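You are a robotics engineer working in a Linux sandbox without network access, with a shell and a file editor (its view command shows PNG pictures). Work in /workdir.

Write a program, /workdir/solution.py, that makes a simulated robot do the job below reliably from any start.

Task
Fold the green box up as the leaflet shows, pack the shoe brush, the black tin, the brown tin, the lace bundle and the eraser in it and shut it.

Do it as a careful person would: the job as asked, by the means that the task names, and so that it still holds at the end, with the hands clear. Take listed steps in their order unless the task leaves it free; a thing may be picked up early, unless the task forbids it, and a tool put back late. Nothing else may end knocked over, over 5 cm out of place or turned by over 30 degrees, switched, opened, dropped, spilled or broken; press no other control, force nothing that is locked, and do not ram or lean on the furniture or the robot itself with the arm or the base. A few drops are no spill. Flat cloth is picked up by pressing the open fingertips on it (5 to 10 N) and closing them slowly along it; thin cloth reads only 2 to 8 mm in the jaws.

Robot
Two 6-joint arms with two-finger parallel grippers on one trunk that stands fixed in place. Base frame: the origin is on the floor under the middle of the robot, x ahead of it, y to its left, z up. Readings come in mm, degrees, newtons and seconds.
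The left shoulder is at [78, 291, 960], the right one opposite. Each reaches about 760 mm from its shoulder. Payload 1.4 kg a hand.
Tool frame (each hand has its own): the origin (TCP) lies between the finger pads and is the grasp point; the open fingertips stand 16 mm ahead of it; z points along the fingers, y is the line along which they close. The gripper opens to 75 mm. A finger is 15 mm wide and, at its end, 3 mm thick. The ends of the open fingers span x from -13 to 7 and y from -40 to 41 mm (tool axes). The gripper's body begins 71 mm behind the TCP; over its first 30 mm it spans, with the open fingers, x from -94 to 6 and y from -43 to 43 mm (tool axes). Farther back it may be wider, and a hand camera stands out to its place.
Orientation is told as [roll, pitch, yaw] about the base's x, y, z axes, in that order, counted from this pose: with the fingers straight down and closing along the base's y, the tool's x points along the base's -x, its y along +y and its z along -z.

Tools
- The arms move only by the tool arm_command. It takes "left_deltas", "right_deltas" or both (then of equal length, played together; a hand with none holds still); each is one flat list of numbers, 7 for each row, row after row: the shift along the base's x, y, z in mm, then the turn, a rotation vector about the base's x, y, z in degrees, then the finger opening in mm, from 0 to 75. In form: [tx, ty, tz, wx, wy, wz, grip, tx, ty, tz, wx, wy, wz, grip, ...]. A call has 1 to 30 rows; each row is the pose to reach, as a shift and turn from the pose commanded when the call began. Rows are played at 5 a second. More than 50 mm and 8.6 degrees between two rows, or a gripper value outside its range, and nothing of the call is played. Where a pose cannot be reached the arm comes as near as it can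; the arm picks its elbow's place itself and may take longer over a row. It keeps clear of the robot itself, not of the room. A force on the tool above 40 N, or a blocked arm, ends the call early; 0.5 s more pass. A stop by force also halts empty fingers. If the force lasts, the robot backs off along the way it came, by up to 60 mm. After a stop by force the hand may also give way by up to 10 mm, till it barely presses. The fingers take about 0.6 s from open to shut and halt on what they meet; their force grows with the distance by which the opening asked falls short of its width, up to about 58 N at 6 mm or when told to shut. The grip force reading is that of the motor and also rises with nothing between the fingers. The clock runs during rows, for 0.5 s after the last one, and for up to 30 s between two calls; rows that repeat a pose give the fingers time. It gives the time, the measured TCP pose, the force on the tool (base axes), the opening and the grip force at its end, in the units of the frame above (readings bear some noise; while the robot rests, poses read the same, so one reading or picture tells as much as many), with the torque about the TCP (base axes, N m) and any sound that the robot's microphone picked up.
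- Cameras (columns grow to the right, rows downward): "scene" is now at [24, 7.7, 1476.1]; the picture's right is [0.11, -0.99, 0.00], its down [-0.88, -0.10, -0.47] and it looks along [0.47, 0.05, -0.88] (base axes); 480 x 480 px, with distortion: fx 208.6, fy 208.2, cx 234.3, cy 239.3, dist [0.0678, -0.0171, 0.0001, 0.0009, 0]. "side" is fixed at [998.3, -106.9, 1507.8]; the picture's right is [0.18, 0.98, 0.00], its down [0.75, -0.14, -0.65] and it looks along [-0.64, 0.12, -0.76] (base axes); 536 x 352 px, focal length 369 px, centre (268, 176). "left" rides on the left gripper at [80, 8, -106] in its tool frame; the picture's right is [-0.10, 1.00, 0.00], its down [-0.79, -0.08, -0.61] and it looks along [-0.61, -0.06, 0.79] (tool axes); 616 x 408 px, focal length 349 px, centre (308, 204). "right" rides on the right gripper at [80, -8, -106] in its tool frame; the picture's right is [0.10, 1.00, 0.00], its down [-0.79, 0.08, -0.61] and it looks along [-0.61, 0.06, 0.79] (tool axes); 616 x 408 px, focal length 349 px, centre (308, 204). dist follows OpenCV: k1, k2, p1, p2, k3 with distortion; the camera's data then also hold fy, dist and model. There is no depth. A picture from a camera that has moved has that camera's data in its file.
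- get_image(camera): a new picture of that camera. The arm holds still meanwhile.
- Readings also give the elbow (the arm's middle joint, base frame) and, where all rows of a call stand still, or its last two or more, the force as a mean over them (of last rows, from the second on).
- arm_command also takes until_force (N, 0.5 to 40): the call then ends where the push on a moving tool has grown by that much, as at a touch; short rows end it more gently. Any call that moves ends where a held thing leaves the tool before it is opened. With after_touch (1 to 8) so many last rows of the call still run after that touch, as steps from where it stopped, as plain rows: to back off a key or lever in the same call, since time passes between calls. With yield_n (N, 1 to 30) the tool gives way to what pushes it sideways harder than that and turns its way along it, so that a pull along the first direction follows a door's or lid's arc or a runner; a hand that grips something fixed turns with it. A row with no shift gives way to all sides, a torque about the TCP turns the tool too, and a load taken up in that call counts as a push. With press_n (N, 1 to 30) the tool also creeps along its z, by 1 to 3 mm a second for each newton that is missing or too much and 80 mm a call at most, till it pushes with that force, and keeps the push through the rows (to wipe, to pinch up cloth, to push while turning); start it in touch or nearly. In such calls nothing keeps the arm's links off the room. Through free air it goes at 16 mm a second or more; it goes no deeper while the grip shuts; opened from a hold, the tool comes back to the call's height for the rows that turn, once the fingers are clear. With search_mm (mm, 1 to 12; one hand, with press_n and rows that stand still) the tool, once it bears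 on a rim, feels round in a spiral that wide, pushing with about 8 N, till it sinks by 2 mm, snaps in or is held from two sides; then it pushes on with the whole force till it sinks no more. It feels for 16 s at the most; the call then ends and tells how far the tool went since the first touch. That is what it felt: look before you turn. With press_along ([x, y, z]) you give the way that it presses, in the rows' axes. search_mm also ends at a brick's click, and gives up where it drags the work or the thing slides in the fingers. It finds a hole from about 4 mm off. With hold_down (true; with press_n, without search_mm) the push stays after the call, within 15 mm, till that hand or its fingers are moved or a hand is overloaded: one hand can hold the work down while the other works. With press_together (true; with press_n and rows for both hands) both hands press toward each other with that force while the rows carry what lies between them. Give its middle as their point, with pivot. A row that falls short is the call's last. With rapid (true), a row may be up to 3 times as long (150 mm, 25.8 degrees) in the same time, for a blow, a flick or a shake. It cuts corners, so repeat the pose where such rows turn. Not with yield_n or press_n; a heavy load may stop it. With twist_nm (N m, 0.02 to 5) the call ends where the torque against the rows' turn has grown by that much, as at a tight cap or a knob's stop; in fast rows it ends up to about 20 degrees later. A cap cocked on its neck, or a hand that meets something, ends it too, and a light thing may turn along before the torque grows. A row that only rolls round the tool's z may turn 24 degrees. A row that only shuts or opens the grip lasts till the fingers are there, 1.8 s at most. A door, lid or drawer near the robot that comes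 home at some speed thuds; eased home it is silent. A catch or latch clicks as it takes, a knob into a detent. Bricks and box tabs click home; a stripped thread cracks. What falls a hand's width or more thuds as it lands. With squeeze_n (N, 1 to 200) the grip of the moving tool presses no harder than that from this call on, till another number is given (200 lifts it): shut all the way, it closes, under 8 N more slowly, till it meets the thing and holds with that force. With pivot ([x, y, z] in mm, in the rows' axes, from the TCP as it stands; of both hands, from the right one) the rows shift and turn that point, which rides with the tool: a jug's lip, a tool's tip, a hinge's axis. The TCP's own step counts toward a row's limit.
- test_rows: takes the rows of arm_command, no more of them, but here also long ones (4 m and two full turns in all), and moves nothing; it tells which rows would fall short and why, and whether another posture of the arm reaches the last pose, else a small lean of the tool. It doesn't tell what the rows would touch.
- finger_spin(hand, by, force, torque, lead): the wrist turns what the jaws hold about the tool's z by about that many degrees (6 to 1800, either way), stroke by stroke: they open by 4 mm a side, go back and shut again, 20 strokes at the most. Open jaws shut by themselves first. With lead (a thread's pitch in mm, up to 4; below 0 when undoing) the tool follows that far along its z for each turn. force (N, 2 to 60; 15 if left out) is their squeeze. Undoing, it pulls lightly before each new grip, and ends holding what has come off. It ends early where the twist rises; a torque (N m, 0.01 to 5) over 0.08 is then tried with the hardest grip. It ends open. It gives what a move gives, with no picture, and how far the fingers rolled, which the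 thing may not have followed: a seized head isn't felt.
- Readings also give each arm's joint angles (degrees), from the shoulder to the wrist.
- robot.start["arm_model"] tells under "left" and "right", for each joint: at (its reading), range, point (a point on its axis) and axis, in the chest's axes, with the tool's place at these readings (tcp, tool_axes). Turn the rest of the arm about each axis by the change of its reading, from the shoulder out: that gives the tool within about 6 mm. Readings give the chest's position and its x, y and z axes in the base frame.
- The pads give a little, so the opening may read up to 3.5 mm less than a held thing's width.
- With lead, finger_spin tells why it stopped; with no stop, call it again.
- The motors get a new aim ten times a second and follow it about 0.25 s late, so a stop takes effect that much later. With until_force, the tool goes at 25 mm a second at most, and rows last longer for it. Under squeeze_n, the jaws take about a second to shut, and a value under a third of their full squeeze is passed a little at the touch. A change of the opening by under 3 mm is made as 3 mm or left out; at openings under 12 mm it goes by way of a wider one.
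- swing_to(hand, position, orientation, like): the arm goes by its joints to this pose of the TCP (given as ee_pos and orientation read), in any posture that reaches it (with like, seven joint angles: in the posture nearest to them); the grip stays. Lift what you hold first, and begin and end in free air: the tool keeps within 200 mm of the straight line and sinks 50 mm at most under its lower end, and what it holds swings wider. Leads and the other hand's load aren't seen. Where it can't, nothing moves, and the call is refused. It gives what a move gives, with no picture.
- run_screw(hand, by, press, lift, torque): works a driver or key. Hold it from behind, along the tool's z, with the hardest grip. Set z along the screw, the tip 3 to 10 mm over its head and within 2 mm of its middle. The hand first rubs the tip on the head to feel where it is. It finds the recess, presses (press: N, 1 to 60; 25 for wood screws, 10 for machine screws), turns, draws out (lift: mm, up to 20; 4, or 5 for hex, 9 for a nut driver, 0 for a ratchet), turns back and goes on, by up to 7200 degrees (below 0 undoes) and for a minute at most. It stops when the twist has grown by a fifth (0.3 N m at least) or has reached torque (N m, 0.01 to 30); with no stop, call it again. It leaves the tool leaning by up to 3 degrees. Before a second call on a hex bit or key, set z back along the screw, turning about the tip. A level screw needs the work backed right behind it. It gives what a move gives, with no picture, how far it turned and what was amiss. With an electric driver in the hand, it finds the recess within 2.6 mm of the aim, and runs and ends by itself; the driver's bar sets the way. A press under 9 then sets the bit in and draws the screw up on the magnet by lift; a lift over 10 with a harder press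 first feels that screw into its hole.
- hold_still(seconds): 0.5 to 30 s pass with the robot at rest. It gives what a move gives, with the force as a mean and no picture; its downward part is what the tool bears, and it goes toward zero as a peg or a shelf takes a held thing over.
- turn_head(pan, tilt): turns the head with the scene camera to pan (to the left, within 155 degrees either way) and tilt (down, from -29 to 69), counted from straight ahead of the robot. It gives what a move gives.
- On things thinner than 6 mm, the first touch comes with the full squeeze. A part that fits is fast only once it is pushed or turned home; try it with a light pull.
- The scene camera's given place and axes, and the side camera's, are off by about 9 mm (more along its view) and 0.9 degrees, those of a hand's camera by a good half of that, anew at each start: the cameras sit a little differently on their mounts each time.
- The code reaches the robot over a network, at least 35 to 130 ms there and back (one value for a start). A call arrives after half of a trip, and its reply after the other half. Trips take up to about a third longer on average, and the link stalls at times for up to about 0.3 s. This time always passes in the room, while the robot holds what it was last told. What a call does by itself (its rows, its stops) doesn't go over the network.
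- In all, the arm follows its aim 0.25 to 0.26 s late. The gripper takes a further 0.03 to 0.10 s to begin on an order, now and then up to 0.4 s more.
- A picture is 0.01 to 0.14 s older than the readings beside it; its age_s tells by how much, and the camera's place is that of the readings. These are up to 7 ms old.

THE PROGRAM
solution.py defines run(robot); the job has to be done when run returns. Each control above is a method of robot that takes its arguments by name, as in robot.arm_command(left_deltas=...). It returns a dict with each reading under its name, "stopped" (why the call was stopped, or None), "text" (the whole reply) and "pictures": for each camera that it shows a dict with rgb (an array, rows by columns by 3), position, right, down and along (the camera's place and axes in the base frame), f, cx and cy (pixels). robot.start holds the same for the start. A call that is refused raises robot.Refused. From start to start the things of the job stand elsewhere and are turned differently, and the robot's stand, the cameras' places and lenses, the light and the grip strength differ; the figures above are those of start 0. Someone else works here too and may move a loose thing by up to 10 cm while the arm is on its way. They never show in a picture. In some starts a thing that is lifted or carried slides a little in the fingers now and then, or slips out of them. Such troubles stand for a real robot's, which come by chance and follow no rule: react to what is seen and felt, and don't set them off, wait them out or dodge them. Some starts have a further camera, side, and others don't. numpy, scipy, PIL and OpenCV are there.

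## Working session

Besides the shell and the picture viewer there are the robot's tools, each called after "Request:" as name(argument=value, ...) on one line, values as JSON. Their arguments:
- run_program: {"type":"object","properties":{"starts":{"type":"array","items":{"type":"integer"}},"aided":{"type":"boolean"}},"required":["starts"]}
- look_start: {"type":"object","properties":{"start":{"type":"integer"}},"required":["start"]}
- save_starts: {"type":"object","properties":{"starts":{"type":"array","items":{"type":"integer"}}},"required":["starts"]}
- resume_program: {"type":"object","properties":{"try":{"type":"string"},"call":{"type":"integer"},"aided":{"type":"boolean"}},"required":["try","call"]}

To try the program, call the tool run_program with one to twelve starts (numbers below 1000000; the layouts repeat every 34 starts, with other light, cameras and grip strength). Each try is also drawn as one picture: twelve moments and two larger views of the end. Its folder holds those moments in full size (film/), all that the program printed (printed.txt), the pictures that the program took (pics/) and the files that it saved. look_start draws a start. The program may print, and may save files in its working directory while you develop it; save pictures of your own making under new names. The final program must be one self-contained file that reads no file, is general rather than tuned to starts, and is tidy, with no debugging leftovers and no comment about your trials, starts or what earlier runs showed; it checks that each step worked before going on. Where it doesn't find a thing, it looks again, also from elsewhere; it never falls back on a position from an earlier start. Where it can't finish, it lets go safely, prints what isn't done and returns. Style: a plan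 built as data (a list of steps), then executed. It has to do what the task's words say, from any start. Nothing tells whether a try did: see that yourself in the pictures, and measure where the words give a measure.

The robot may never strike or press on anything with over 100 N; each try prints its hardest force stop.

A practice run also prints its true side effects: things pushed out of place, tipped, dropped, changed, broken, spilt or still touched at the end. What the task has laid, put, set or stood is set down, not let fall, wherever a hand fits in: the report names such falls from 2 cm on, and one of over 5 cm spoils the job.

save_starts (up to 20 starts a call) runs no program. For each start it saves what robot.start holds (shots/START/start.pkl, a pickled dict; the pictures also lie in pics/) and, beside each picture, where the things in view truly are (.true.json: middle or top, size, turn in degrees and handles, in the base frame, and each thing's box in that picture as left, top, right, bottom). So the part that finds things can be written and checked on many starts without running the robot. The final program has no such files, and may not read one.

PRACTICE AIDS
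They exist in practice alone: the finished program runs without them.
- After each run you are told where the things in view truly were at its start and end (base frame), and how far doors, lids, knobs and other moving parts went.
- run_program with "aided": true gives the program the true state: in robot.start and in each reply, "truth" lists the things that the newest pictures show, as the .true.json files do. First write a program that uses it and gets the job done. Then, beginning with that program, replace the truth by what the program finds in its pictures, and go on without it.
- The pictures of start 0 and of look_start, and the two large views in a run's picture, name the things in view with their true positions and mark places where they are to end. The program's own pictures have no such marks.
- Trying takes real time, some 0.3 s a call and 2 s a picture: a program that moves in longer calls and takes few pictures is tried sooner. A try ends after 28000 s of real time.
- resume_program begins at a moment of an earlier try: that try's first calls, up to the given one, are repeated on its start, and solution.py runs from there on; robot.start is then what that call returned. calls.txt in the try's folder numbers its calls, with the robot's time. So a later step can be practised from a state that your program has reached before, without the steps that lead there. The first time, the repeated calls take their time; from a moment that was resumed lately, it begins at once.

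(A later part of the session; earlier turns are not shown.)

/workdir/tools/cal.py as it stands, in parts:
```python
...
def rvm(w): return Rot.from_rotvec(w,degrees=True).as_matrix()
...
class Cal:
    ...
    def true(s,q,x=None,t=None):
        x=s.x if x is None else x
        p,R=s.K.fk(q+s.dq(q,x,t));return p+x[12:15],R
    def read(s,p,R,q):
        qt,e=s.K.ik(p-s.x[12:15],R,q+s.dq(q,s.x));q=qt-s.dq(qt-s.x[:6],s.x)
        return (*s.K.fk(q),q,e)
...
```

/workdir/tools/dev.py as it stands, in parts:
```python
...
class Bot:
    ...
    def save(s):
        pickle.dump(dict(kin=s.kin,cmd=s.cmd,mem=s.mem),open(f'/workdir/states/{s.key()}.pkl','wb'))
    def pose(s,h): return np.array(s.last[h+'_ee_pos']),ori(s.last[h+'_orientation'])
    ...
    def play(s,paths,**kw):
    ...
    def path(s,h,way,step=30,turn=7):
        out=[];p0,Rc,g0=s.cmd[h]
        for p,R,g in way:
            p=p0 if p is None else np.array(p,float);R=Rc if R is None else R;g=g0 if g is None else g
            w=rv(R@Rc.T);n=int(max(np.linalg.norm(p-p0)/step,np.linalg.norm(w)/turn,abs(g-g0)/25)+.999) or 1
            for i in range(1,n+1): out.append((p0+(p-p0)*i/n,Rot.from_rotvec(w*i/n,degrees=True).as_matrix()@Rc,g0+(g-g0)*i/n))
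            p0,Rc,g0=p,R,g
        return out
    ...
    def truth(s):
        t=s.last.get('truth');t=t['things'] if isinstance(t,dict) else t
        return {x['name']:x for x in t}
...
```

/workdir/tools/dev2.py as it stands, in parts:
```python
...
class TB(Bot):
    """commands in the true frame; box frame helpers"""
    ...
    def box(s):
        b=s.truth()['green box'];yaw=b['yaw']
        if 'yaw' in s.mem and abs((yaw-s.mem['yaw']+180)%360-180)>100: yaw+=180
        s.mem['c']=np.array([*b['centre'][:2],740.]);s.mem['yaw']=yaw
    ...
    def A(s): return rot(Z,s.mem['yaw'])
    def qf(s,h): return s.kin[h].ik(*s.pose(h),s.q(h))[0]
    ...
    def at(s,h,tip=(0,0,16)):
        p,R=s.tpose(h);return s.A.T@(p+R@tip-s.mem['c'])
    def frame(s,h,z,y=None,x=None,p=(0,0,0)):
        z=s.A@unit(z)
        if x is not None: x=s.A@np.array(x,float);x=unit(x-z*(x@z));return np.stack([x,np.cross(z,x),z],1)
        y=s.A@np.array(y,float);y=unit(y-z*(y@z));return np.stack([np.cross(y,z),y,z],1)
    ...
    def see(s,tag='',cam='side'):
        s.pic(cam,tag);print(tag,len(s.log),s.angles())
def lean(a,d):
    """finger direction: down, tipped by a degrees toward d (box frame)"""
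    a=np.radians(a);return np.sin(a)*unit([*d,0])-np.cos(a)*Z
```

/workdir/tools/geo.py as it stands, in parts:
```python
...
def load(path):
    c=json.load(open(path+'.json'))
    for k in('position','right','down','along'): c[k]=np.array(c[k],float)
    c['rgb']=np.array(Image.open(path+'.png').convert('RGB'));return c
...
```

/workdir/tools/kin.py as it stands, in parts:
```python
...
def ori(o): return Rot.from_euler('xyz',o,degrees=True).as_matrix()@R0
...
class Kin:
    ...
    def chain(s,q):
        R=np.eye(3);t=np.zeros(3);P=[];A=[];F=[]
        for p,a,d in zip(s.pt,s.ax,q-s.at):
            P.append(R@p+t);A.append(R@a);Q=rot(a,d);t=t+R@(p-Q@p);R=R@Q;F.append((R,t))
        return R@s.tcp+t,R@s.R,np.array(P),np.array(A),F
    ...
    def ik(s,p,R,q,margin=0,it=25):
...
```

Request:
run_program(starts=[12], aided=true)

```text
start 12: the program ran to its end; ended at 37 s after 22 calls; force stops 0; side effects: none; picture: runs/015_start12/film.png
truly, at the start (base frame, mm): green box middle [339.0, 81.0, 741.0], turned 39.0 degrees; shoe brush middle [586.0, -159.0, 760.0], turned -49.0 degrees; green box inside top [338.0, 82.0, 743.0], turned 39.0 degrees; black tin middle [628.0, -63.0, 759.0], turned -49.0 degrees; brown tin middle [687.0, -131.0, 759.0], turned -49.0 degrees; lace bundle middle [484.0, -194.0, 758.0], turned -49.0 degrees; eraser middle [548.0, -268.0, 759.0], turned -49.0 degrees; green box left side middle [239.0, 0.0, 741.0], turned to 0.0 degrees (shut 90.0, open 0.0); green box back wall middle [264.0, 173.0, 741.0], turned to -0.0 degrees (shut 90.0, open 0.0); green box left back ear middle [165.0, 92.0, 741.0], turned to 0.0 degrees (shut 90.0, open 0.0); green box left front ear middle [313.0, -91.0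, 741.0], turned to -0.0 degrees (shut 90.0, open 0.0); green box front wall middle [413.0, -11.0, 741.0], turned to -0.0 degrees (shut 90.0, open 0.0); green box right side middle [438.0, 161.0, 741.0], turned to 0.0 degrees (shut 90.0, open 0.0); green box right back ear middle [364.0, 253.0, 741.0], turned to 0.0 degrees (shut 90.0, open 0.0); green box lid middle [193.0, 261.0, 741.0], turned to 0.0 degrees (shut 90.0, open 0.0); green box wall top middle [432.0, -34.0, 741.0], turned to -0.0 degrees (shut 90.0, open 0.0)
truly, at the end (base frame, mm): green box middle [345.0, 82.0, 742.0], turned 39.0 degrees; shoe brush middle [586.0, -159.0, 760.0], turned -49.0 degrees; green box inside top [343.0, 84.0, 743.0], turned 39.0 degrees; black tin middle [628.0, -63.0, 759.0], turned -49.0 degrees; brown tin middle [687.0, -131.0, 759.0], turned -49.0 degrees; lace bundle middle [484.0, -194.0, 758.0], turned -49.0 degrees; eraser middle [548.0, -268.0, 759.0], turned -49.0 degrees; green box right side middle [444.0, 163.0, 743.0], turned to 2.8 degrees (shut 90.0, open 0.0); green box right back ear middle [370.0, 254.0, 743.0], turned to 0.0 degrees (shut 90.0, open 0.0); green box right front ear middle [518.0, 72.0, 743.0], turned to -0.0 degrees (shut 90.0, open 0.0); green box back wall middle [270.0, 174.0, 742.0], turned to -0.0 degrees (shut 90.0, open 0.0); green box front wall middle [419.0, -9.0, 742.0], turned to 0.1 degrees (shut 90.0, open 0.0); green box wall top middle [438.0, -33.0, 742.0], turned to -0.0 degrees (shut 90.0, open 0.0); green box inner wall middle [456.0, -55.0, 742.0], turned to -0.0 degrees (shut 90.0, open 0.0); box leaflet middle [613.0, 287.0, 873.0], turned -49.0 degrees; green box right lid wing middle [288.0, 339.0, 742.0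], turned to 0.0 degrees (shut 90.0, open 0.0)
truly, parts that move: green box left side turns from 90 (shut) to 0 (open) degrees: 0 at the start, 0 to 0 on the way, 0 at the end; green box back wall turns from 90 (shut) to 0 (open) degrees: -0 at the start, -0 to 0.1 on the way, -0 at the end; green box left back ear turns from 90 (shut) to 0 (open) degrees: 0 at the start, 0 to 0 on the way, 0 at the end; green box left front ear turns from 90 (shut) to 0 (open) degrees: -0 at the start, -0 to -0 on the way, -0 at the end; green box front wall turns from 90 (shut) to 0 (open) degrees: -0 at the start, -0 to 0.2 on the way, 0.1 at the end; green box right side turns from 90 (shut) to 0 (open) degrees: 0 at the start, 0 to 14.3 on the way, 2.8 at the end; green box right back ear turns from 90 (shut) to 0 (open) degrees: 0 at the start, 0 to 0 on the way, 0 at the end; green box lid turns from 90 (shut) to 0 (open) degrees: 0 at the start, 0 to 0 on the way, 0 at the end
above l at [85.3 -1.3 10.8] err [ 1.3 -1.3  2.8] rot [-0.2 -0.4 -0.1] F [ 0.4 -0.6  0.5] g 75.1
    outer [160.3  -1.4   8. ] 0.1
down l at [84.9 -0.9 -0.1] err [ 1.  -0.9 31.9] rot [ 0.  -0.2 -0.2] F [-2.1  2.7 13.9] g 75.1
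    outer [159.9  -1.1  -3. ] 0.1
 1 [339.0, 81.0, 741.0] y39.0 t0 
pinch l at [94.6 -3.1 -0.1] err [ 5.2 -3.1 32.1] rot [-0.1 -0.3 -0.1] F [ 1.3  0.1 13.6] g 59.2
    outer [153.7  -3.2  -2.3] 12.0
 2 [339.0, 80.0, 741.0] y39.0 t0 rs=1
tilt3 l at [93.9 -3.2  0.1] err [ 9.7 -3.2 32.1] rot [-0.4 -0.9 -0.1] F [ 1.5  1.1 16.6] g 58.9
    outer [152.6  -3.3   4.1] 10.1
 3 [339.0, 80.0, 741.0] y39.0 t0 rs=8
tilt8 l at [93.7 -3.3  0.5] err [ 9.6 -3.3 32.5] rot [-0.2 -1.1 -0.1] F [ 1.2 -0.2 18.6] g 58.6
    outer [151.6  -3.4   9.8] 9.1
 4 [339.0, 80.0, 741.0] y39.0 t0 rs=14
tilt15 l at [98.8 -2.8  0.7] err [ 7.  -2.8 30.6] rot [ 0.3 -1.9 -0.6] F [-2.4  1.5 15.1] g 42.3
    outer [139.3  -3.3  13.1] 0.0
 5 [340.0, 81.0, 741.0] y39.0 t0 rs=3
tilt22 l at [108.4  -5.6   1.7] err [ 4.8 -5.6 25.8] rot [ 0.1 -2.7 -0.9] F [-4.2 -0.3 13. ] g 0.0
    outer [108.4  -5.6   1.7] 30.2
 6 [347.0, 84.0, 741.0] y39.0 t0 rs=3
tilt30 l at [104.8  -7.4   1.1] err [20.8 -7.4 33.1] rot [ 0.3 -6.3 -0.8] F [ 0.8  1.4 10.1] g 0.0
    outer [104.8  -7.4   1.1] 30.3
 7 [347.0, 84.0, 741.0] y39.0 t0 rs=3
tilt38 l at [104.3  -7.7   1.5] err [20.3 -7.7 33.5] rot [-0.2 -7.  -0.5] F [0.8 0.1 9.6] g 0.0
    outer [104.3  -7.7   1.5] 29.8
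 8 [347.0, 84.0, 741.0] y39.0 t0 rs=3
 9 [347.0, 84.0, 741.0] y39.0 t0 rs=3
open l at [104.6  -7.5   3.8] err [18.4 -7.5 19.6] rot [-0.4 -5.8 -0.2] F [ 1.4 -1.6  5.1] g 74.5
    outer [158.4  -7.3  55.3] 0.0
 10 [347.0, 83.0, 741.0] y39.0 t0 rs=3
 11 [345.0, 82.0, 742.0] y39.0 t0 rs=3
```

```bash
cd /workdir; cat > solution.py <<'E'
import sys;sys.path.insert(0,'/workdir/tools')
from dev2 import *
def run(robot):
    B=TB(robot,12);L,R_='left','right'
    F=lambda a:B.frame(L,lean(a,[1,0]),y=[1,0,0])
    ti=lambda g:(0,-g/2,16)
    W=lambda u,z,a,w,g:B.W([u,0,z],F(a),g,ti(w))
    def say(t):
        w=B.last['left_grip_width'];B.say(L,t,ti(w));print('    outer',B.at(L,(0,w/2,16)),B.last['left_grip_force'],B.A.T@B.last['left_ft_torque']*100)
    B.run({L:[W(84,100,-2.5,75,75),W(84,30,-2.5,75,75),W(84,8,-2.5,75,75)]});say('above')
    B.run({L:[W(84,-36,-2.5,75,75)]},step=8);say('down');B.see('',L)
    B.run({L:[W(86,-36,-2.5,68,66)]},rest=3);say('pinch');B.see('',L)
    for a,w in((4,65),(11,62),(18,59),(25,56),(32,53)):
        B.run({L:[W(154-w,-36,a,w,w-2)]},turn=2);say(f'tilt{a}');B.see('',L)
        if B.truth()['green box right side']['now']<6 and a>4: break
    B.see()
    w=B.last['left_grip_width']
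    B.run({L:[W(90,-16,a,75,75)]},turn=2);say('open');B.see()
    B.run({L:[W(90,50,a,75,75)]});B.see()
E
```

```text
(no output)
```

Request:
run_program(starts=[12], aided=true)

```text
start 12: the program ran to its end; ended at 13 s after 14 calls; force stops 0; side effects: none; picture: runs/016_start12/film.png
truly, at the start (base frame, mm): green box middle [339.0, 81.0, 741.0], turned 39.0 degrees; shoe brush middle [586.0, -159.0, 760.0], turned -49.0 degrees; green box inside top [338.0, 82.0, 743.0], turned 39.0 degrees; black tin middle [628.0, -63.0, 759.0], turned -49.0 degrees; brown tin middle [687.0, -131.0, 759.0], turned -49.0 degrees; lace bundle middle [484.0, -194.0, 758.0], turned -49.0 degrees; eraser middle [548.0, -268.0, 759.0], turned -49.0 degrees; green box left side middle [239.0, 0.0, 741.0], turned to 0.0 degrees (shut 90.0, open 0.0); green box back wall middle [264.0, 173.0, 741.0], turned to -0.0 degrees (shut 90.0, open 0.0); green box left back ear middle [165.0, 92.0, 741.0], turned to 0.0 degrees (shut 90.0, open 0.0); green box left front ear middle [313.0, -91.0, 741.0], turned to -0.0 degrees (shut 90.0, open 0.0); green box front wall middle [413.0, -11.0, 741.0], turned to -0.0 degrees (shut 90.0, open 0.0); green box right side middle [438.0, 161.0, 741.0], turned to 0.0 degrees (shut 90.0, open 0.0); green box right back ear middle [364.0, 253.0, 741.0], turned to 0.0 degrees (shut 90.0, open 0.0); green box lid middle [193.0, 261.0, 741.0], turned to 0.0 degrees (shut 90.0, open 0.0); green box wall top middle [432.0, -34.0, 741.0], turned to -0.0 degrees (shut 90.0, open 0.0)
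truly, at the end (base frame, mm): green box middle [339.0, 80.0, 741.0], turned 39.0 degrees; shoe brush middle [586.0, -159.0, 760.0], turned -49.0 degrees; green box inside top [337.0, 82.0, 743.0], turned 39.0 degrees; black tin middle [628.0, -63.0, 759.0], turned -49.0 degrees; brown tin middle [687.0, -131.0, 759.0], turned -49.0 degrees; lace bundle middle [484.0, -194.0, 758.0], turned -49.0 degrees; eraser middle [548.0, -268.0, 759.0], turned -49.0 degrees; green box right side middle [439.0, 160.0, 742.0], turned to 0.1 degrees (shut 90.0, open 0.0); green box right back ear middle [365.0, 252.0, 742.0], turned to 0.1 degrees (shut 90.0, open 0.0); green box right front ear middle [512.0, 69.0, 742.0], turned to 0.0 degrees (shut 90.0, open 0.0); green box back wall middle [265.0, 173.0, 742.0], turned to 0.1 degrees (shut 90.0, open 0.0); green box front wall middle [412.0, -12.0, 742.0], turned to 0.3 degrees (shut 90.0, open 0.0); green box wall top middle [431.0, -35.0, 742.0], turned to -0.0 degrees (shut 90.0, open 0.0); box leaflet middle [613.0, 287.0, 873.0], turned -49.0 degrees; green box inner wall middle [449.0, -58.0, 742.0], turned to -0.0 degrees (shut 90.0, open 0.0); green box right lid wing middle [284.0, 337.0, 742.0], turned to 0.0 degrees (shut 90.0, open 0.0)
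truly, parts that move: green box left side turns from 90 (shut) to 0 (open) degrees: 0 at the start, 0 to 0 on the way, 0 at the end; green box back wall turns from 90 (shut) to 0 (open) degrees: -0 at the start, -0 to 0.1 on the way, 0.1 at the end; green box left back ear turns from 90 (shut) to 0 (open) degrees: 0 at the start, 0 to 0 on the way, 0 at the end; green box left front ear turns from 90 (shut) to 0 (open) degrees: -0 at the start, -0 to -0 on the way, -0 at the end; green box front wall turns from 90 (shut) to 0 (open) degrees: -0 at the start, -0 to 0.3 on the way, 0.3 at the end; green box right side turns from 90 (shut) to 0 (open) degrees: 0 at the start, 0 to 6.7 on the way, 0.1 at the end; green box right back ear turns from 90 (shut) to 0 (open) degrees: 0 at the start, 0 to 0.1 on the way, 0.1 at the end; green box lid turns from 90 (shut) to 0 (open) degrees: 0 at the start, 0 to 0 on the way, 0 at the end
above l at [85.3 -1.3 10.8] err [ 1.3 -1.3  2.8] rot [-0.2 -0.4 -0.1] F [ 0.4 -0.6  0.5] g 75.1
    outer [160.3  -1.4   8. ] 0.1 [0. 0. 4.]
down l at [85.3 -0.9 -0.4] err [ 1.2 -0.9 35.6] rot [ 0.2 -0.3 -0.1] F [-2.9  2.3 14.7] g 74.8
    outer [160.1  -1.   -3.4] 0.1 [  3.  -28.1  -6. ]
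 1 [339.0, 81.0, 741.0] y39.0 t0 
pinch l at [88.4 -1.7 -0.6] err [ 2.3 -1.7 35.4] rot [ 0.  -0.2 -0.1] F [ 0.1  0.7 15.4] g 67.9
    outer [156.2  -1.9  -3.3] 12.1 [ 9.8 48.7 -6. ]
 2 [339.0, 81.0, 741.0] y39.0 t0 
tilt4 l at [89.  -2.2 -0.3] err [ 0.4 -2.2 35.7] rot [-0.2  1.1 -0.2] F [ 0.1  0.4 18.8] g 65.8
    outer [154.7  -2.3   3. ] 13.6 [14.2 81.1  2. ]
 3 [339.0, 81.0, 741.0] y39.0 t0 rs=7
tilt11 l at [93.4 -2.2  0.2] err [ 0.4 -2.2 36. ] rot [ 0.1  0.4 -0.1] F [-1.5 -0.2 18.1] g 60.0
    outer [152.4  -2.3  11.2] 0.1 [11.9 62.4  4. ]
 4 [339.0, 80.0, 741.0] y39.0 t0 
 5 [339.0, 80.0, 741.0] y39.0 t0 
open l at [93.8 -2.2  2.1] err [ 3.7 -2.2 18.1] rot [ 0.1 -1.1 -0.4] F [-1.5 -1.5 10.4] g 74.8
    outer [167.   -2.8  17.8] 0.2 [ 8.5 34.3  3. ]
 6 [339.0, 80.0, 741.0] y39.0 t0 
 7 [339.0, 80.0, 741.0] y39.0 t0
```

```bash
cd /workdir; cat > solution.py <<'E'
import sys;sys.path.insert(0,'/workdir/tools')
from dev2 import *
def run(robot):
    B=TB(robot,12);L,R_='left','right'
    F=lambda a:B.frame(L,lean(a,[1,0]),y=[1,0,0])
    ti=lambda g:(0,-g/2,16)
    W=lambda u,z,a,w,g:B.W([u,0,z],F(a),g,ti(w))
    def say(t):
        w=B.last['left_grip_width'];B.say(L,t,ti(w));print('    outer',B.at(L,(0,w/2,16)),B.last['left_grip_force'],B.A.T@B.last['left_ft_torque']*100)
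    B.run({L:[W(84,100,-2.5,75,75),W(84,30,-2.5,75,75),W(84,8,-2.5,75,75)]});say('above')
    B.run({L:[W(84,-36,-2.5,75,75)]},step=8);say('down');B.see('',L)
    B.run({L:[W(88,-36,-2.5,66,63)]*3+[W(154-w,-36,a,w,w-3) for a,w in((4,64),(11,62),(18,60),(25,58),(32,56))]},turn=2);say(f'tilt');B.see('',L)
    B.see();a=32
    B.run({L:[W(90,-16,a,75,75)]},turn=2);say('open');B.see()
    B.run({L:[W(90,50,a,75,75)]});B.see()
E
```

```text
(no output)
```

Request:
run_program(starts=[12], aided=true)

```text
start 12: the program ran to its end; ended at 14 s after 10 calls; force stops 0; side effects: none; picture: runs/017_start12/film.png
truly, at the start (base frame, mm): green box middle [339.0, 81.0, 741.0], turned 39.0 degrees; shoe brush middle [586.0, -159.0, 760.0], turned -49.0 degrees; green box inside top [338.0, 82.0, 743.0], turned 39.0 degrees; black tin middle [628.0, -63.0, 759.0], turned -49.0 degrees; brown tin middle [687.0, -131.0, 759.0], turned -49.0 degrees; lace bundle middle [484.0, -194.0, 758.0], turned -49.0 degrees; eraser middle [548.0, -268.0, 759.0], turned -49.0 degrees; green box left side middle [239.0, 0.0, 741.0], turned to 0.0 degrees (shut 90.0, open 0.0); green box back wall middle [264.0, 173.0, 741.0], turned to -0.0 degrees (shut 90.0, open 0.0); green box left back ear middle [165.0, 92.0, 741.0], turned to 0.0 degrees (shut 90.0, open 0.0); green box left front ear middle [313.0, -91.0, 741.0], turned to -0.0 degrees (shut 90.0, open 0.0); green box front wall middle [413.0, -11.0, 741.0], turned to -0.0 degrees (shut 90.0, open 0.0); green box right side middle [438.0, 161.0, 741.0], turned to 0.0 degrees (shut 90.0, open 0.0); green box right back ear middle [364.0, 253.0, 741.0], turned to 0.0 degrees (shut 90.0, open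 0.0); green box lid middle [193.0, 261.0, 741.0], turned to 0.0 degrees (shut 90.0, open 0.0); green box wall top middle [432.0, -34.0, 741.0], turned to -0.0 degrees (shut 90.0, open 0.0)
truly, at the end (base frame, mm): green box middle [340.0, 81.0, 741.0], turned 39.0 degrees; shoe brush middle [586.0, -159.0, 760.0], turned -49.0 degrees; green box inside top [338.0, 82.0, 743.0], turned 39.0 degrees; black tin middle [628.0, -63.0, 759.0], turned -49.0 degrees; brown tin middle [687.0, -131.0, 759.0], turned -49.0 degrees; lace bundle middle [484.0, -194.0, 758.0], turned -49.0 degrees; eraser middle [548.0, -268.0, 759.0], turned -49.0 degrees; green box right side middle [439.0, 161.0, 742.0], turned to 0.1 degrees (shut 90.0, open 0.0); green box right back ear middle [366.0, 253.0, 742.0], turned to 0.2 degrees (shut 90.0, open 0.0); green box right front ear middle [513.0, 69.0, 742.0], turned to 0.1 degrees (shut 90.0, open 0.0); green box back wall middle [265.0, 173.0, 742.0], turned to 0.1 degrees (shut 90.0, open 0.0); green box front wall middle [414.0, -11.0, 742.0], turned to 0.2 degrees (shut 90.0, open 0.0); green box wall top middle [432.0, -35.0, 742.0], turned to -0.0 degrees (shut 90.0, open 0.0); box leaflet middle [613.0, 287.0, 873.0], turned -49.0 degrees; green box inner wall middle [451.0, -58.0, 742.0], turned to -0.0 degrees (shut 90.0, open 0.0); green box right lid wing middle [284.0, 338.0, 742.0], turned to 0.0 degrees (shut 90.0, open 0.0)
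truly, parts that move: green box left side turns from 90 (shut) to 0 (open) degrees: 0 at the start, 0 to 0 on the way, 0 at the end; green box back wall turns from 90 (shut) to 0 (open) degrees: -0 at the start, -0 to 0.1 on the way, 0.1 at the end; green box left back ear turns from 90 (shut) to 0 (open) degrees: 0 at the start, 0 to 0 on the way, 0 at the end; green box left front ear turns from 90 (shut) to 0 (open) degrees: -0 at the start, -0 to -0 on the way, -0 at the end; green box front wall turns from 90 (shut) to 0 (open) degrees: -0 at the start, -0 to 0.2 on the way, 0.2 at the end; green box right side turns from 90 (shut) to 0 (open) degrees: 0 at the start, 0 to 0.1 on the way, 0.1 at the end; green box right back ear turns from 90 (shut) to 0 (open) degrees: 0 at the start, 0 to 0.2 on the way, 0.2 at the end; green box lid turns from 90 (shut) to 0 (open) degrees: 0 at the start, 0 to 0 on the way, 0 at the end
above l at [84.9 -1.6 11.2] err [ 0.9 -1.6  3.2] rot [-0.3 -0.3  0.1] F [ 0.2 -0.3  0.5] g 75.1
    outer [159.9  -1.5   8.3] 0.1 [-0.6 -0.8  4. ]
down l at [85.  -1.5 -0.5] err [ 0.9 -1.5 35.5] rot [ 0.  -0.3  0.1] F [-3.   2.5 15.2] g 74.8
    outer [159.7  -1.4  -3.4] 0.1 [  6.  -22.8  -7. ]
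 1 [339.0, 81.0, 741.0] y39.0 t0 
tilt l at [97.3 -2.5  1.5] err [-2.5 -2.5 36.4] rot [ 2.1 -1.9 -2.4] F [-7.7  1.5 18.3] g 51.9
    outer [140.3  -5.4  30.4] 0.2 [  9.2  54.3 -10. ]
 2 [339.0, 81.0, 741.0] y39.0 t0 
 3 [339.0, 81.0, 741.0] y39.0 t0 
open l at [96.1 -3.   3.1] err [ 5.9 -3.  18.9] rot [ 1.3 -3.2 -1.5] F [-1.7 -0.5  8.8] g 74.5
    outer [156.9  -5.6  46. ] 0.1 [ 5.5 29.  -4. ]
 4 [340.0, 81.0, 741.0] y39.0 t0 
 5 [340.0, 81.0, 741.0] y39.0 t0
```

```bash
cd /workdir; cat > solution.py <<'E'
import sys;sys.path.insert(0,'/workdir/tools')
from dev2 import *
def run(robot):
    B=TB(robot,12);L,R_='left','right'
    F=lambda a:B.frame(L,lean(a,[1,0]),y=[1,0,0])
    ti=lambda g:(0,-g/2,16)
    W=lambda u,z,a,w,g:B.W([u,0,z],F(a),g,ti(w))
    def say(t):
        w=B.last['left_grip_width'];B.say(L,t,ti(w));print('    outer',B.at(L,(0,w/2,16)),B.last['left_grip_force'],B.A.T@B.last['left_ft_torque']*100)
    B.run({L:[W(84,100,-2.5,75,75),W(84,30,-2.5,75,75),W(84,8,-2.5,75,75)]})
    B.run({L:[W(84,-36,-2.5,75,75)]},step=8)
    B.run({L:[W(86,-36,-2.5,68,0)]},squeeze_n=10,rest=6);say('pinch');B.see('',L)
    for a,sq in((1,10),(1,20),(6,20),(10,20),(14,20),(18,20),(22,20),(28,20),(35,20)):
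        w=B.last['left_grip_width']
        B.run({L:[W(154.4-w,-36,a,w,0)]},turn=2,squeeze_n=sq);say(f'tilt{a}');B.see('',L)
        if B.last['left_grip_force']<1: break
    B.run({L:[W(90,-16,a,75,75)]},turn=2);B.see()
    B.run({L:[W(90,50,a,75,75)]});B.see()
E
```

```text
(no output)
```

Request:
run_program(starts=[12], aided=true)

```text
start 12: the program ran to its end; ended at 32 s after 16 calls; force stops 0; side effects: none; picture: runs/018_start12/film.png
truly, at the start (base frame, mm): green box middle [339.0, 81.0, 741.0], turned 39.0 degrees; shoe brush middle [586.0, -159.0, 760.0], turned -49.0 degrees; green box inside top [338.0, 82.0, 743.0], turned 39.0 degrees; black tin middle [628.0, -63.0, 759.0], turned -49.0 degrees; brown tin middle [687.0, -131.0, 759.0], turned -49.0 degrees; lace bundle middle [484.0, -194.0, 758.0], turned -49.0 degrees; eraser middle [548.0, -268.0, 759.0], turned -49.0 degrees; green box left side middle [239.0, 0.0, 741.0], turned to 0.0 degrees (shut 90.0, open 0.0); green box back wall middle [264.0, 173.0, 741.0], turned to -0.0 degrees (shut 90.0, open 0.0); green box left back ear middle [165.0, 92.0, 741.0], turned to 0.0 degrees (shut 90.0, open 0.0); green box left front ear middle [313.0, -91.0, 741.0], turned to -0.0 degrees (shut 90.0, open 0.0); green box front wall middle [413.0, -11.0, 741.0], turned to -0.0 degrees (shut 90.0, open 0.0); green box right side middle [438.0, 161.0, 741.0], turned to 0.0 degrees (shut 90.0, open 0.0); green box right back ear middle [364.0, 253.0, 741.0], turned to 0.0 degrees (shut 90.0, open 0.0); green box lid middle [193.0, 261.0, 741.0], turned to 0.0 degrees (shut 90.0, open 0.0); green box wall top middle [432.0, -34.0, 741.0], turned to -0.0 degrees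 (shut 90.0, open 0.0)
truly, at the end (base frame, mm): green box middle [336.0, 79.0, 741.0], turned 38.0 degrees; shoe brush middle [586.0, -159.0, 760.0], turned -49.0 degrees; green box inside top [335.0, 80.0, 743.0], turned 38.0 degrees; black tin middle [628.0, -63.0, 759.0], turned -49.0 degrees; brown tin middle [687.0, -131.0, 759.0], turned -49.0 degrees; lace bundle middle [484.0, -194.0, 758.0], turned -49.0 degrees; eraser middle [548.0, -268.0, 759.0], turned -49.0 degrees; green box right side middle [437.0, 158.0, 742.0], turned to 0.1 degrees (shut 90.0, open 0.0); green box right back ear middle [364.0, 250.0, 742.0], turned to 0.1 degrees (shut 90.0, open 0.0); green box right front ear middle [510.0, 66.0, 742.0], turned to 0.0 degrees (shut 90.0, open 0.0); green box back wall middle [263.0, 172.0, 742.0], turned to 0.0 degrees (shut 90.0, open 0.0); green box front wall middle [410.0, -14.0, 742.0], turned to 0.1 degrees (shut 90.0, open 0.0); green box wall top middle [428.0, -37.0, 742.0], turned to -0.0 degrees (shut 90.0, open 0.0); box leaflet middle [613.0, 287.0, 873.0], turned -49.0 degrees; green box inner wall middle [446.0, -60.0, 742.0], turned to -0.0 degrees (shut 90.0, open 0.0); green box right lid wing middle [283.0, 336.0, 742.0], turned to 0.0 degrees (shut 90.0, open 0.0)
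truly, parts that move: green box left side turns from 90 (shut) to 0 (open) degrees: 0 at the start, 0 to 0 on the way, 0 at the end; green box back wall turns from 90 (shut) to 0 (open) degrees: -0 at the start, -0 to 0.1 on the way, 0 at the end; green box left back ear turns from 90 (shut) to 0 (open) degrees: 0 at the start, 0 to 0 on the way, 0 at the end; green box left front ear turns from 90 (shut) to 0 (open) degrees: -0 at the start, -0 to -0 on the way, -0 at the end; green box front wall turns from 90 (shut) to 0 (open) degrees: -0 at the start, -0 to 0.2 on the way, 0.1 at the end; green box right side turns from 90 (shut) to 0 (open) degrees: 0 at the start, 0 to 8.8 on the way, 0.1 at the end; green box right back ear turns from 90 (shut) to 0 (open) degrees: 0 at the start, 0 to 0.1 on the way, 0.1 at the end; green box lid turns from 90 (shut) to 0 (open) degrees: 0 at the start, 0 to 0 on the way, 0 at the end
pinch l at [87.9 -2.1 -0.4] err [ 2.1 -2.1 35.6] rot [ 0.  -0.4  0.1] F [ 0.4  0.5 16. ] g 68.4
    outer [156.2  -2.   -2.9] 10.5 [12.4 58.2 -4. ]
 1 [340.0, 81.0, 741.0] y39.0 t0 
tilt1 l at [87.1 -2.3 -0.4] err [ 1.1 -2.3 35.6] rot [-0.2  1.1 -0.1] F [ 0.3  0.8 17.7] g 68.4
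    outer [155.5  -2.4  -0.5] 9.9 [15.  74.1  1. ]
 2 [340.0, 81.0, 741.0] y39.0 t0 rs=3
tilt1 l at [88.7 -2.5 -0.4] err [ 1.7 -2.5 35.6] rot [-0.2  0.7 -0.1] F [ 2.  -0.3 17.3] g 66.4
    outer [155.1  -2.6   0. ] 16.1 [13.8 64.7  8. ]
 3 [339.0, 81.0, 741.0] y39.0 t0 rs=4
tilt6 l at [98.4 -3.4 -0.2] err [ 4.6 -3.4 35.2] rot [-0.3 -0.2  0.1] F [-0.5  1.2 17. ] g 54.8
    outer [152.8  -3.3   5.8] 10.9 [ 2.9 60.7  0. ]
 4 [338.0, 80.0, 741.0] y39.0 t0 rs=9
tilt10 l at [106.4  -5.1  -0.3] err [-1.8 -5.1 34.2] rot [-0.  -0.4 -0.7] F [-3.4  1.  16.6] g 37.4
    outer [143.2  -5.5   6.5] 0.1 [10.5 35.2 11. ]
 5 [339.0, 80.0, 741.0] y39.0 t0 
 6 [338.0, 80.0, 741.0] y39.0 t0 
 7 [336.0, 79.0, 741.0] y38.0 t0
```

```bash
cd /workdir; cat > tools/kp.py <<'E'
import sys,glob,pickle;sys.path.insert(0,'/workdir/tools')
from kin import *
np.set_printoptions(precision=2,suppress=True,linewidth=200)
cal=pickle.load(open('/workdir/cal12.pkl','rb'))
D={'left':[],'right':[]}
for f in sorted(glob.glob('/workdir/runs/0[01][0-9]_start12/p*.pkl')):
    r=pickle.load(open(f,'rb'))
    for h in D:
        if h+'_ee_pos' not in r: continue
        K=cal[h].K;q0=np.array(r[h+'_joint angles'])[J]
        q,e=K.ik(np.array(r[h+'_ee_pos']),ori(r[h+'_orientation']),q0);qc,e2=K.ik(*r['cmd'][h][:2],q)
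        p,R,P,A,_=K.chain(q);F=np.array(r[h+'_force']);T=np.array(r[h+'_ft_torque'])
        tau=np.array([A[j]@(np.cross((p-P[j])/1000,F)+T) for j in range(6)])
        D[h].append((qc-q,tau,np.linalg.norm(F)))
for h in D:
    dq=np.array([d[0] for d in D[h]]);t=np.array([d[1] for d in D[h]]);n=np.array([d[2] for d in D[h]])
    ok=np.abs(dq).max(1)<12
    print(h,ok.sum())
    for j in range(6):
        k=np.polyfit(t[ok,j],dq[ok,j],1);print(j,'deg/Nm',k,'res',np.std(dq[ok,j]-np.polyval(k,t[ok,j])).round(2),'tau range',t[ok,j].min().round(2),t[ok,j].max().round(2),'free tau',np.percentile(abs(t[ok&(n<2.5),j]),[50,95]))
E
python3 tools/kp.py
```

```text
left 132
0 deg/Nm [-0.2   0.13] res 0.57 tau range -6.88 2.57 free tau [0.12 0.35]
1 deg/Nm [-0.73 -0.14] res 0.47 tau range -6.82 1.95 free tau [0.1 0.4]
2 deg/Nm [-0.58 -0.  ] res 0.37 tau range -3.54 1.24 free tau [0.25 0.56]
3 deg/Nm [-3.5  -0.62] res 1.73 tau range -1.32 1.2 free tau [0.14 0.4 ]
4 deg/Nm [-2.34 -0.46] res 1.32 tau range -0.26 1.78 free tau [0.04 0.18]
5 deg/Nm [-3.68  0.18] res 0.35 tau range -0.36 0.14 free tau [0.03 0.09]
right 132
0 deg/Nm [0.01 0.03] res 0.07 tau range -0.5 0.69 free tau [0.12 0.29]
1 deg/Nm [-0.75  0.1 ] res 0.35 tau range -4.34 0.55 free tau [0.05 0.3 ]
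2 deg/Nm [-0.4   0.06] res 0.26 tau range -1.4 0.86 free tau [0.13 0.42]
3 deg/Nm [-2.8   0.15] res 0.77 tau range -0.76 0.79 free tau [0.13 0.29]
4 deg/Nm [-2.47 -0.06] res 0.33 tau range -0.22 0.52 free tau [0.07 0.22]
5 deg/Nm [-3.32 -0.04] res 0.16 tau range -0.19 0.44 free tau [0.02 0.07]
```

```bash
cd /workdir; cat >> tools/kp.py <<'E'
print()
for h in D:
  seen=set()
  for d in D[h]:
    k=tuple(np.round(d[0],0))
    if d[2]>3.5 and k not in seen: seen.add(k);print(h[0],d[0],d[1])
E
python3 tools/kp.py | tail -n +16
```

```text
l [ 0.8   0.14  0.42  1.07 -1.62  0.95] [-1.18 -0.14 -0.67 -0.52  0.46 -0.14]
l [ 0.81 -0.38  0.21  1.8  -1.62  0.96] [-1.1  -0.29 -0.88 -0.65  0.43 -0.15]
l [ 0.9  -0.57  0.45  2.61 -1.97  0.92] [-1.02 -0.17 -0.78 -0.65  0.4  -0.15]
l [-0.05  2.29  0.5  -2.47  0.06  0.07] [ 0.01 -2.59 -0.89  0.54  0.05  0.05]
l [ 1.29  0.31  1.4   1.35 -2.76  0.8 ] [-1.65 -1.51 -1.54 -0.66  0.73 -0.2 ]
l [ 1.32 -0.38  0.69  2.97 -2.74  0.82] [-1.12 -0.81 -1.3  -0.82  0.52 -0.21]
l [ 1.27 -0.49  0.37  2.82 -3.05  0.99] [-1.71  0.29 -0.84 -0.93  0.7  -0.26]
l [ 1.3  -0.55  0.15  3.18 -3.    1.02] [-1.55  0.68 -0.61 -0.91  0.58 -0.19]
l [ 1.24 -0.97 -0.39  4.05 -2.82  1.07] [-1.15  1.19  0.05 -0.58  0.41 -0.12]
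l [ 2.23  0.51  1.39  3.03 -5.56  1.25] [-2.91 -1.56 -1.96 -1.04  1.33 -0.32]
l [ 2.17 -0.31  0.96  4.38 -5.73  1.26] [-3.04 -0.04 -0.87 -0.83  1.35 -0.33]
l [ 2.13 -0.48  0.84  4.68 -5.73  1.23] [-2.96 -0.19 -1.07 -0.95  1.26 -0.32]
l [-0.16  0.46 -0.65  0.41  0.09 -0.11] [0.08 0.51 1.24 0.97 0.01 0.14]
l [ 0.64 -1.12 -0.02  1.12 -1.22  0.15] [-0.71  1.03 -0.13 -0.61  0.28  0.02]
l [ 0.74 -1.97  0.17  2.51 -2.75  0.09] [-1.12  1.69  0.07 -0.77  0.5  -0.08]
l [ 1.22 -1.86  0.28  2.39 -3.07  0.28] [-1.46  1.65  0.21 -0.61  0.6   0.02]
l [ 2.07 -1.67  0.25  3.09 -4.44  0.31] [-2.35  1.95  0.04 -0.9   0.83 -0.06]
l [ 3.54 -0.28  0.61  2.74 -4.85  0.83] [-3.89 -0.49 -1.05 -0.54  0.95 -0.1 ]
l [0. 0. 0. 0. 0. 0.] [-4.79 -0.48 -1.54 -0.97  1.26 -0.24]
l [ 0.19  1.86  1.3  -2.84 -0.02  0.27] [-0.17 -2.72 -1.43  0.18 -0.08 -0.03]
l [ 0.43  1.77  1.58 -3.21  0.43  0.47] [-0.44 -3.77 -1.75  0.44  0.01 -0.03]
l [-0.07  1.67  0.7  -1.03 -0.81  0.61] [ 0.49 -2.11 -0.47  0.49  0.26 -0.08]
l [ 0.67  1.68  0.72 -0.03 -3.57  1.32] [-0.76 -1.55 -0.68  0.06  0.74 -0.19]
l [-0.25  1.33  0.87 -0.18 -5.1   1.1 ] [ 0.34 -2.68 -1.4  -0.05  0.62 -0.16]
l [-0.07  4.08  0.94 -4.92 -0.24  0.13] [ 0.23 -4.57 -1.26  1.2   0.13  0.08]
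l [ 0.3   3.52  2.15 -5.44 -0.29  0.39] [-0.45 -5.03 -2.44  0.51 -0.06 -0.05]
l [ 0.75  3.85  1.86 -4.86 -0.6   0.91] [-0.81 -5.92 -2.73  0.65  0.23 -0.03]
l [-0.11  3.82  1.39 -4.62 -1.88  0.68] [ 0.56 -5.13 -2.02  0.61  0.33 -0.04]
l [-0.7   3.04  1.01 -3.18 -2.57  0.58] [ 1.52 -4.57 -2.1   0.19  0.36 -0.06]
l [ 0.37  2.89  1.34 -2.3  -6.08  2.16] [-0.52 -3.34 -1.21  0.3   1.24 -0.3 ]
l [ 0.39  2.72  0.7  -1.1  -6.85  2.1 ] [-0.32 -3.31 -1.44  0.11  1.32 -0.36]
l [ 0.12  1.16  1.04  0.3  -5.5   1.55] [-0.26 -2.15 -1.59 -0.37  0.68 -0.19]
l [-0.06  4.41  1.25 -5.74 -0.33  0.04] [ 0.66 -5.02 -1.54  1.08  0.17  0.06]
l [ 0.39  4.19  1.94 -6.42  1.11  0.52] [-0.14 -6.63 -3.    0.84 -0.18  0.01]
l [ 0.1   4.52  1.78 -6.48  0.4   0.19] [ 0.52 -6.45 -3.09  0.52  0.01 -0.03]
l [-0.16  2.13  1.11 -2.8  -1.03  0.34] [ 0.79 -3.93 -2.21  0.03 -0.11 -0.  ]
l [-0.08  4.52  1.08 -5.48 -0.26 -0.19] [ 0.63 -5.11 -1.49  1.2   0.16  0.05]
l [-1.62  4.47  1.44 -6.84 -2.24  1.33] [ 2.57 -5.87 -2.02  0.8   0.37 -0.28]
l [-0.89  1.52  1.41 -2.77 -3.33  1.33] [ 0.71 -3.12 -1.6   0.05  0.38 -0.21]
l [ 0.35  4.14  1.91 -6.14  0.71  0.42] [-0.71 -6.43 -3.3   0.47  0.06  0.02]
l [ 0.36  4.31  1.82 -5.71 -0.08  0.29] [-0.05 -5.98 -2.57  0.74  0.01 -0.03]
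l [-0.73  4.3   1.58 -5.66 -0.36  0.01] [ 0.93 -5.68 -2.19  0.83 -0.01  0.12]
l [-0.06  1.85  1.58 -1.42 -2.79  0.95] [ 0.02 -3.15 -1.98 -0.15  0.21 -0.1 ]
r [ 0.04  2.38  0.3  -0.98  0.1  -0.09] [-0.03 -3.1  -0.38  0.31 -0.07 -0.  ]
r [ 0.03  2.1   0.27  0.81 -0.08  0.16] [ 0.6  -2.17 -0.67 -0.32 -0.02  0.  ]
r [-0.07  2.13  0.29  0.45 -0.1   0.11] [ 0.24 -2.32 -0.01 -0.1   0.22  0.03]
r [-0.04  1.87  0.29  1.2  -0.28 -0.61] [-0.4  -2.8  -0.34 -0.35  0.24  0.15]
r [-0.04  1.92  0.35  0.88 -0.52 -1.64] [-0.02 -3.44  0.42 -0.07  0.21  0.4 ]
r [ 0.    2.29  0.44  2.81 -1.57  0.37] [-0.01 -2.58 -0.84 -0.48  0.46 -0.15]
```

```bash
cd /workdir; cat > tools/dev3.py <<'E'
from dev2 import *
CJ=np.array([.716,.716,.716,5.2,5.2,5.2]);FX=np.array([.05,.05,.03,.3,.3,.3])
class FB(TB):
    """true-frame commands with a force at the tip"""
    def W(s,p,R,g,tip=(0,0,16),F=(0,0,0),T=(0,0,0)):
        F=s.A@np.array(F,float);r=R@np.array(tip,float)
        return (s.mem['c']+s.A@np.array(p,float)-r,R,g,np.r_[F,s.A@np.array(T,float)+np.cross(r/1000,F)])
    def jac(s,h,q):
        p,R,P,A,_=s.kin[h].chain(q);return np.c_[np.cross(A,(p-P)/1000),A]
    def run(s,ways,step=30,turn=7,rest=1,fstep=4,**kw):
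        paths={}
        for h,way in ways.items():
            c=s.mem['tc'][h];p0,R0_,g0=c[:3];w0=c[3] if len(c)>3 else np.zeros(6);q=s.q(h);out=[];last=s.cmd[h]
            for p,R,g,w in way:
                r=rv(R@R0_.T);n=int(max(np.linalg.norm(p-p0)/step,np.linalg.norm(r)/turn,np.linalg.norm((w-w0)[:3])/fstep)+.999) or 1
                for t in np.arange(1,n+1)/n:
                    _,_,q,e=s.cal[h].read(p0+(p-p0)*t,rvm(r*t)@R0_,q)
                    if e>2: raise Exception(f'IK {h} {e} {q}')
                    out.append((*s.kin[h].fk(q+(CJ+FX)*(s.jac(h,q)@(w0+(w-w0)*t))),g))
                p0,R0_,g0,w0=p,R,g,w
            paths[h]=out+out[-1:]*rest;s.mem['tc'][h]=[p0,R0_,g0,w0]
        r=s.play(paths,**kw)
        if r['stopped'] or kw.get('press_n'):
            for h in ways: s.mem['tc'][h]=[*s.tpose(h),s.mem['tc'][h][2],np.zeros(6)];s.cmd[h][:2]=s.pose(h)
            s.save()
        return r
    def load(s,h):
        q=s.qf(h);qc=s.kin[h].ik(*s.cmd[h][:2],q)[0];return q,(qc-q)/CJ
    def tpose(s,h):
        q,t=s.load(h);return s.cal[h].true(q-FX*t)
    def say(s,h,tag='',tip=(0,0,16)):
        p,R=s.mem['tc'][h][:2];pm,Rm=s.tpose(h);q,t=s.load(h);Jm=s.jac(h,q);Jf=Jm[:,:3]+Jm[:,3:]@np.cross(Rm@tip/1000,np.eye(3)).T
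        wt=np.array([1,1,1,4,4,4.]);F=np.linalg.lstsq(Jf*wt[:,None],t*wt,rcond=None)[0]
        print(tag,h[0],'at',s.at(h,tip),'err',s.A.T@(pm+Rm@tip-p-R@tip),'rot',s.A.T@rv(Rm@R.T),'push',s.A.T@F,'g',s.last[h+'_grip_width'],end=' ')
E
cat > solution.py <<'E'
import sys;sys.path.insert(0,'/workdir/tools')
from dev3 import *
def run(robot):
    B=FB(robot,12);L,R_='left','right'
    Rl=B.frame(L,lean(8,[-1,0]),y=[1,0,0]);tip=(0,37.5,16)
    W=lambda u,z,F=(0,0,0),g=75:B.W([u,0,z],Rl,g,(0,g/2,16),F)
    B.run({L:[W(165,100),W(165,40)]})
    Rr=B.frame(R_,lean(35,[1,.2]),x=[0,-1,0]);Hd=lambda z,F=(0,0,0):B.W([-5,0,z],Rr,0,F=F)
    B.run({R_:[Hd(150),Hd(20),Hd(6)]})
    B.run({R_:[Hd(3),Hd(3,(0,0,-16))]},step=6);B.say(R_)
    B.see();B.box()
    B.run({L:[W(162,20),W(160,0,(0,0,-3))]});B.say(L,'down',tip);print()
    B.run({L:[W(154.4,0,(-10,0,-3))],R_:[Hd(3,(4,0,-16))]},fstep=2);B.say(L,'in',tip);B.see('',L)
    for a in (4,8,12,16,20,25,30,36,42,50):
        r=np.radians(a);ft=min(a,18)*.2
        B.run({L:[W(101.5+53*np.cos(r),53*np.sin(r),(-10*np.cos(r)-ft*np.sin(r),0,-10*np.sin(r)+ft*np.cos(r)))]},step=2);B.say(L,f'{a}',tip);B.see('',L)
        if a>8 and B.truth()['green box right side']['now']<a/2: break
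    B.run({L:[W(160,45)]},step=5,fstep=2);B.see()
E
```

```text
(no output)
```

Request:
run_program(starts=[12], aided=true)

```text
start 12: the program ran to its end; ended at 20 s after 15 calls; force stops 0; side effects: kit box is still touched; picture: runs/019_start12/film.png
truly, at the start (base frame, mm): green box middle [339.0, 81.0, 741.0], turned 39.0 degrees; shoe brush middle [586.0, -159.0, 760.0], turned -49.0 degrees; green box inside top [338.0, 82.0, 743.0], turned 39.0 degrees; black tin middle [628.0, -63.0, 759.0], turned -49.0 degrees; brown tin middle [687.0, -131.0, 759.0], turned -49.0 degrees; lace bundle middle [484.0, -194.0, 758.0], turned -49.0 degrees; eraser middle [548.0, -268.0, 759.0], turned -49.0 degrees; green box left side middle [239.0, 0.0, 741.0], turned to 0.0 degrees (shut 90.0, open 0.0); green box back wall middle [264.0, 173.0, 741.0], turned to -0.0 degrees (shut 90.0, open 0.0); green box left back ear middle [165.0, 92.0, 741.0], turned to 0.0 degrees (shut 90.0, open 0.0); green box left front ear middle [313.0, -91.0, 741.0], turned to -0.0 degrees (shut 90.0, open 0.0); green box front wall middle [413.0, -11.0, 741.0], turned to -0.0 degrees (shut 90.0, open 0.0); green box right side middle [438.0, 161.0, 741.0], turned to 0.0 degrees (shut 90.0, open 0.0); green box right back ear middle [364.0, 253.0, 741.0], turned to 0.0 degrees (shut 90.0, open 0.0); green box lid middle [193.0, 261.0, 741.0], turned to 0.0 degrees (shut 90.0, open 0.0); green box wall top middle [432.0, -34.0, 741.0], turned to -0.0 degrees (shut 90.0, open 0.0)
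truly, at the end (base frame, mm): green box middle [339.0, 81.0, 741.0], turned 39.0 degrees; shoe brush middle [586.0, -159.0, 760.0], turned -49.0 degrees; green box inside top [338.0, 82.0, 743.0], turned 39.0 degrees; black tin middle [628.0, -63.0, 759.0], turned -49.0 degrees; brown tin middle [687.0, -131.0, 759.0], turned -49.0 degrees; lace bundle middle [484.0, -194.0, 758.0], turned -49.0 degrees; eraser middle [548.0, -268.0, 759.0], turned -49.0 degrees; green box right side middle [438.0, 161.0, 741.0], turned to 0.0 degrees (shut 90.0, open 0.0); green box left side middle [239.0, 0.0, 741.0], turned to 0.0 degrees (shut 90.0, open 0.0); green box front wall middle [413.0, -11.0, 741.0], turned to 0.0 degrees (shut 90.0, open 0.0); green box back wall middle [264.0, 173.0, 741.0], turned to 0.0 degrees (shut 90.0, open 0.0); green box right back ear middle [364.0, 253.0, 742.0], turned to 0.0 degrees (shut 90.0, open 0.0); green box right front ear middle [512.0, 70.0, 742.0], turned to 0.0 degrees (shut 90.0, open 0.0); green box wall top middle [432.0, -34.0, 742.0], turned to -0.0 degrees (shut 90.0, open 0.0); green box left front ear middle [313.0, -91.0, 742.0], turned to 0.0 degrees (shut 90.0, open 0.0); green box inner wall middle [450.0, -57.0, 742.0], turned to -0.0 degrees (shut 90.0, open 0.0)
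truly, parts that move: green box left side turns from 90 (shut) to 0 (open) degrees: 0 at the start, 0 to 0 on the way, 0 at the end; green box back wall turns from 90 (shut) to 0 (open) degrees: -0 at the start, -0 to -0 on the way, 0 at the end; green box left back ear turns from 90 (shut) to 0 (open) degrees: 0 at the start, 0 to 0 on the way, 0 at the end; green box left front ear turns from 90 (shut) to 0 (open) degrees: -0 at the start, -0 to -0 on the way, 0 at the end; green box front wall turns from 90 (shut) to 0 (open) degrees: -0 at the start, -0 to -0 on the way, 0 at the end; green box right side turns from 90 (shut) to 0 (open) degrees: 0 at the start, 0 to 3.8 on the way, 0 at the end; green box right back ear turns from 90 (shut) to 0 (open) degrees: 0 at the start, 0 to 0 on the way, 0 at the end; green box lid turns from 90 (shut) to 0 (open) degrees: 0 at the start, 0 to 0 on the way, 0 at the end
 r at [-4.8  2.5  7. ] err [0.2 2.5 4. ] rot [ 0.2 -0.3  0.3] push [  2.   -0.4 -18.8] g 0.0  1 [339.0, 81.0, 741.0] y39.0 t0 
down l at [160.9   1.2  -0. ] err [ 0.9  1.2 -0. ] rot [ 0.4  0.2 -0.2] push [-0.1 -0.2 -3.1] g 74.8 
in l at [152.9  -0.5   0.1] err [-1.5 -0.5  0.1] rot [-0.   0.9  0.3] push [-9.5  0.1 -3.3] g 75.1  2 [339.0, 81.0, 741.0] y39.0 t0 
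4 l at [153.   -0.1   0.4] err [-1.4 -0.1 -3.3] rot [-0.1  0.5  0.1] push [-10.    0.2   1.5] g 75.1  3 [339.0, 81.0, 741.0] y39.0 t0 
8 l at [152.9  -0.3   1.6] err [-1.1 -0.3 -5.8] rot [-0.1  0.5  0.1] push [-10.2   0.3   2.6] g 75.1  4 [339.0, 81.0, 741.0] y39.0 t0 rs=1
12 l at [152.7  -0.5   4. ] err [-0.6 -0.5 -7. ] rot [-0.1  0.4  0.2] push [-10.5   0.3   3.2] g 75.1  5 [339.0, 81.0, 741.0] y39.0 t0 rs=4
 6 [339.0, 81.0, 741.0] y39.0 t0
```

```bash
cd /workdir; cat > solution.py <<'E'
import sys;sys.path.insert(0,'/workdir/tools')
from dev3 import *
def run(robot):
    B=FB(robot,12);L,R_='left','right'
    Rl=B.frame(L,lean(8,[-1,0]),y=[1,0,0]);tip=(0,37.5,16)
    W=lambda u,z,F=(0,0,0),g=75:B.W([u,0,z],Rl,g,(0,g/2,16),F)
    for a in (16,20,24,28,32,36,40,45,50,55,60):
        r=np.radians(a);ft=3;fr=10 if a<45 else 6
        B.run({L:[W(101.5+53*np.cos(r),53*np.sin(r),(-fr*np.cos(r)-ft*np.sin(r),0,-fr*np.sin(r)+ft*np.cos(r)))]},step=2);B.say(L,f'{a}',tip);B.see('',L)
        if B.truth()['green box right side']['now']<4: break
    B.run({L:[W(160,30)]},step=5,fstep=2);B.see()
    robot.hold_still(seconds=5);B.see()
E
```

```text
(no output)
```

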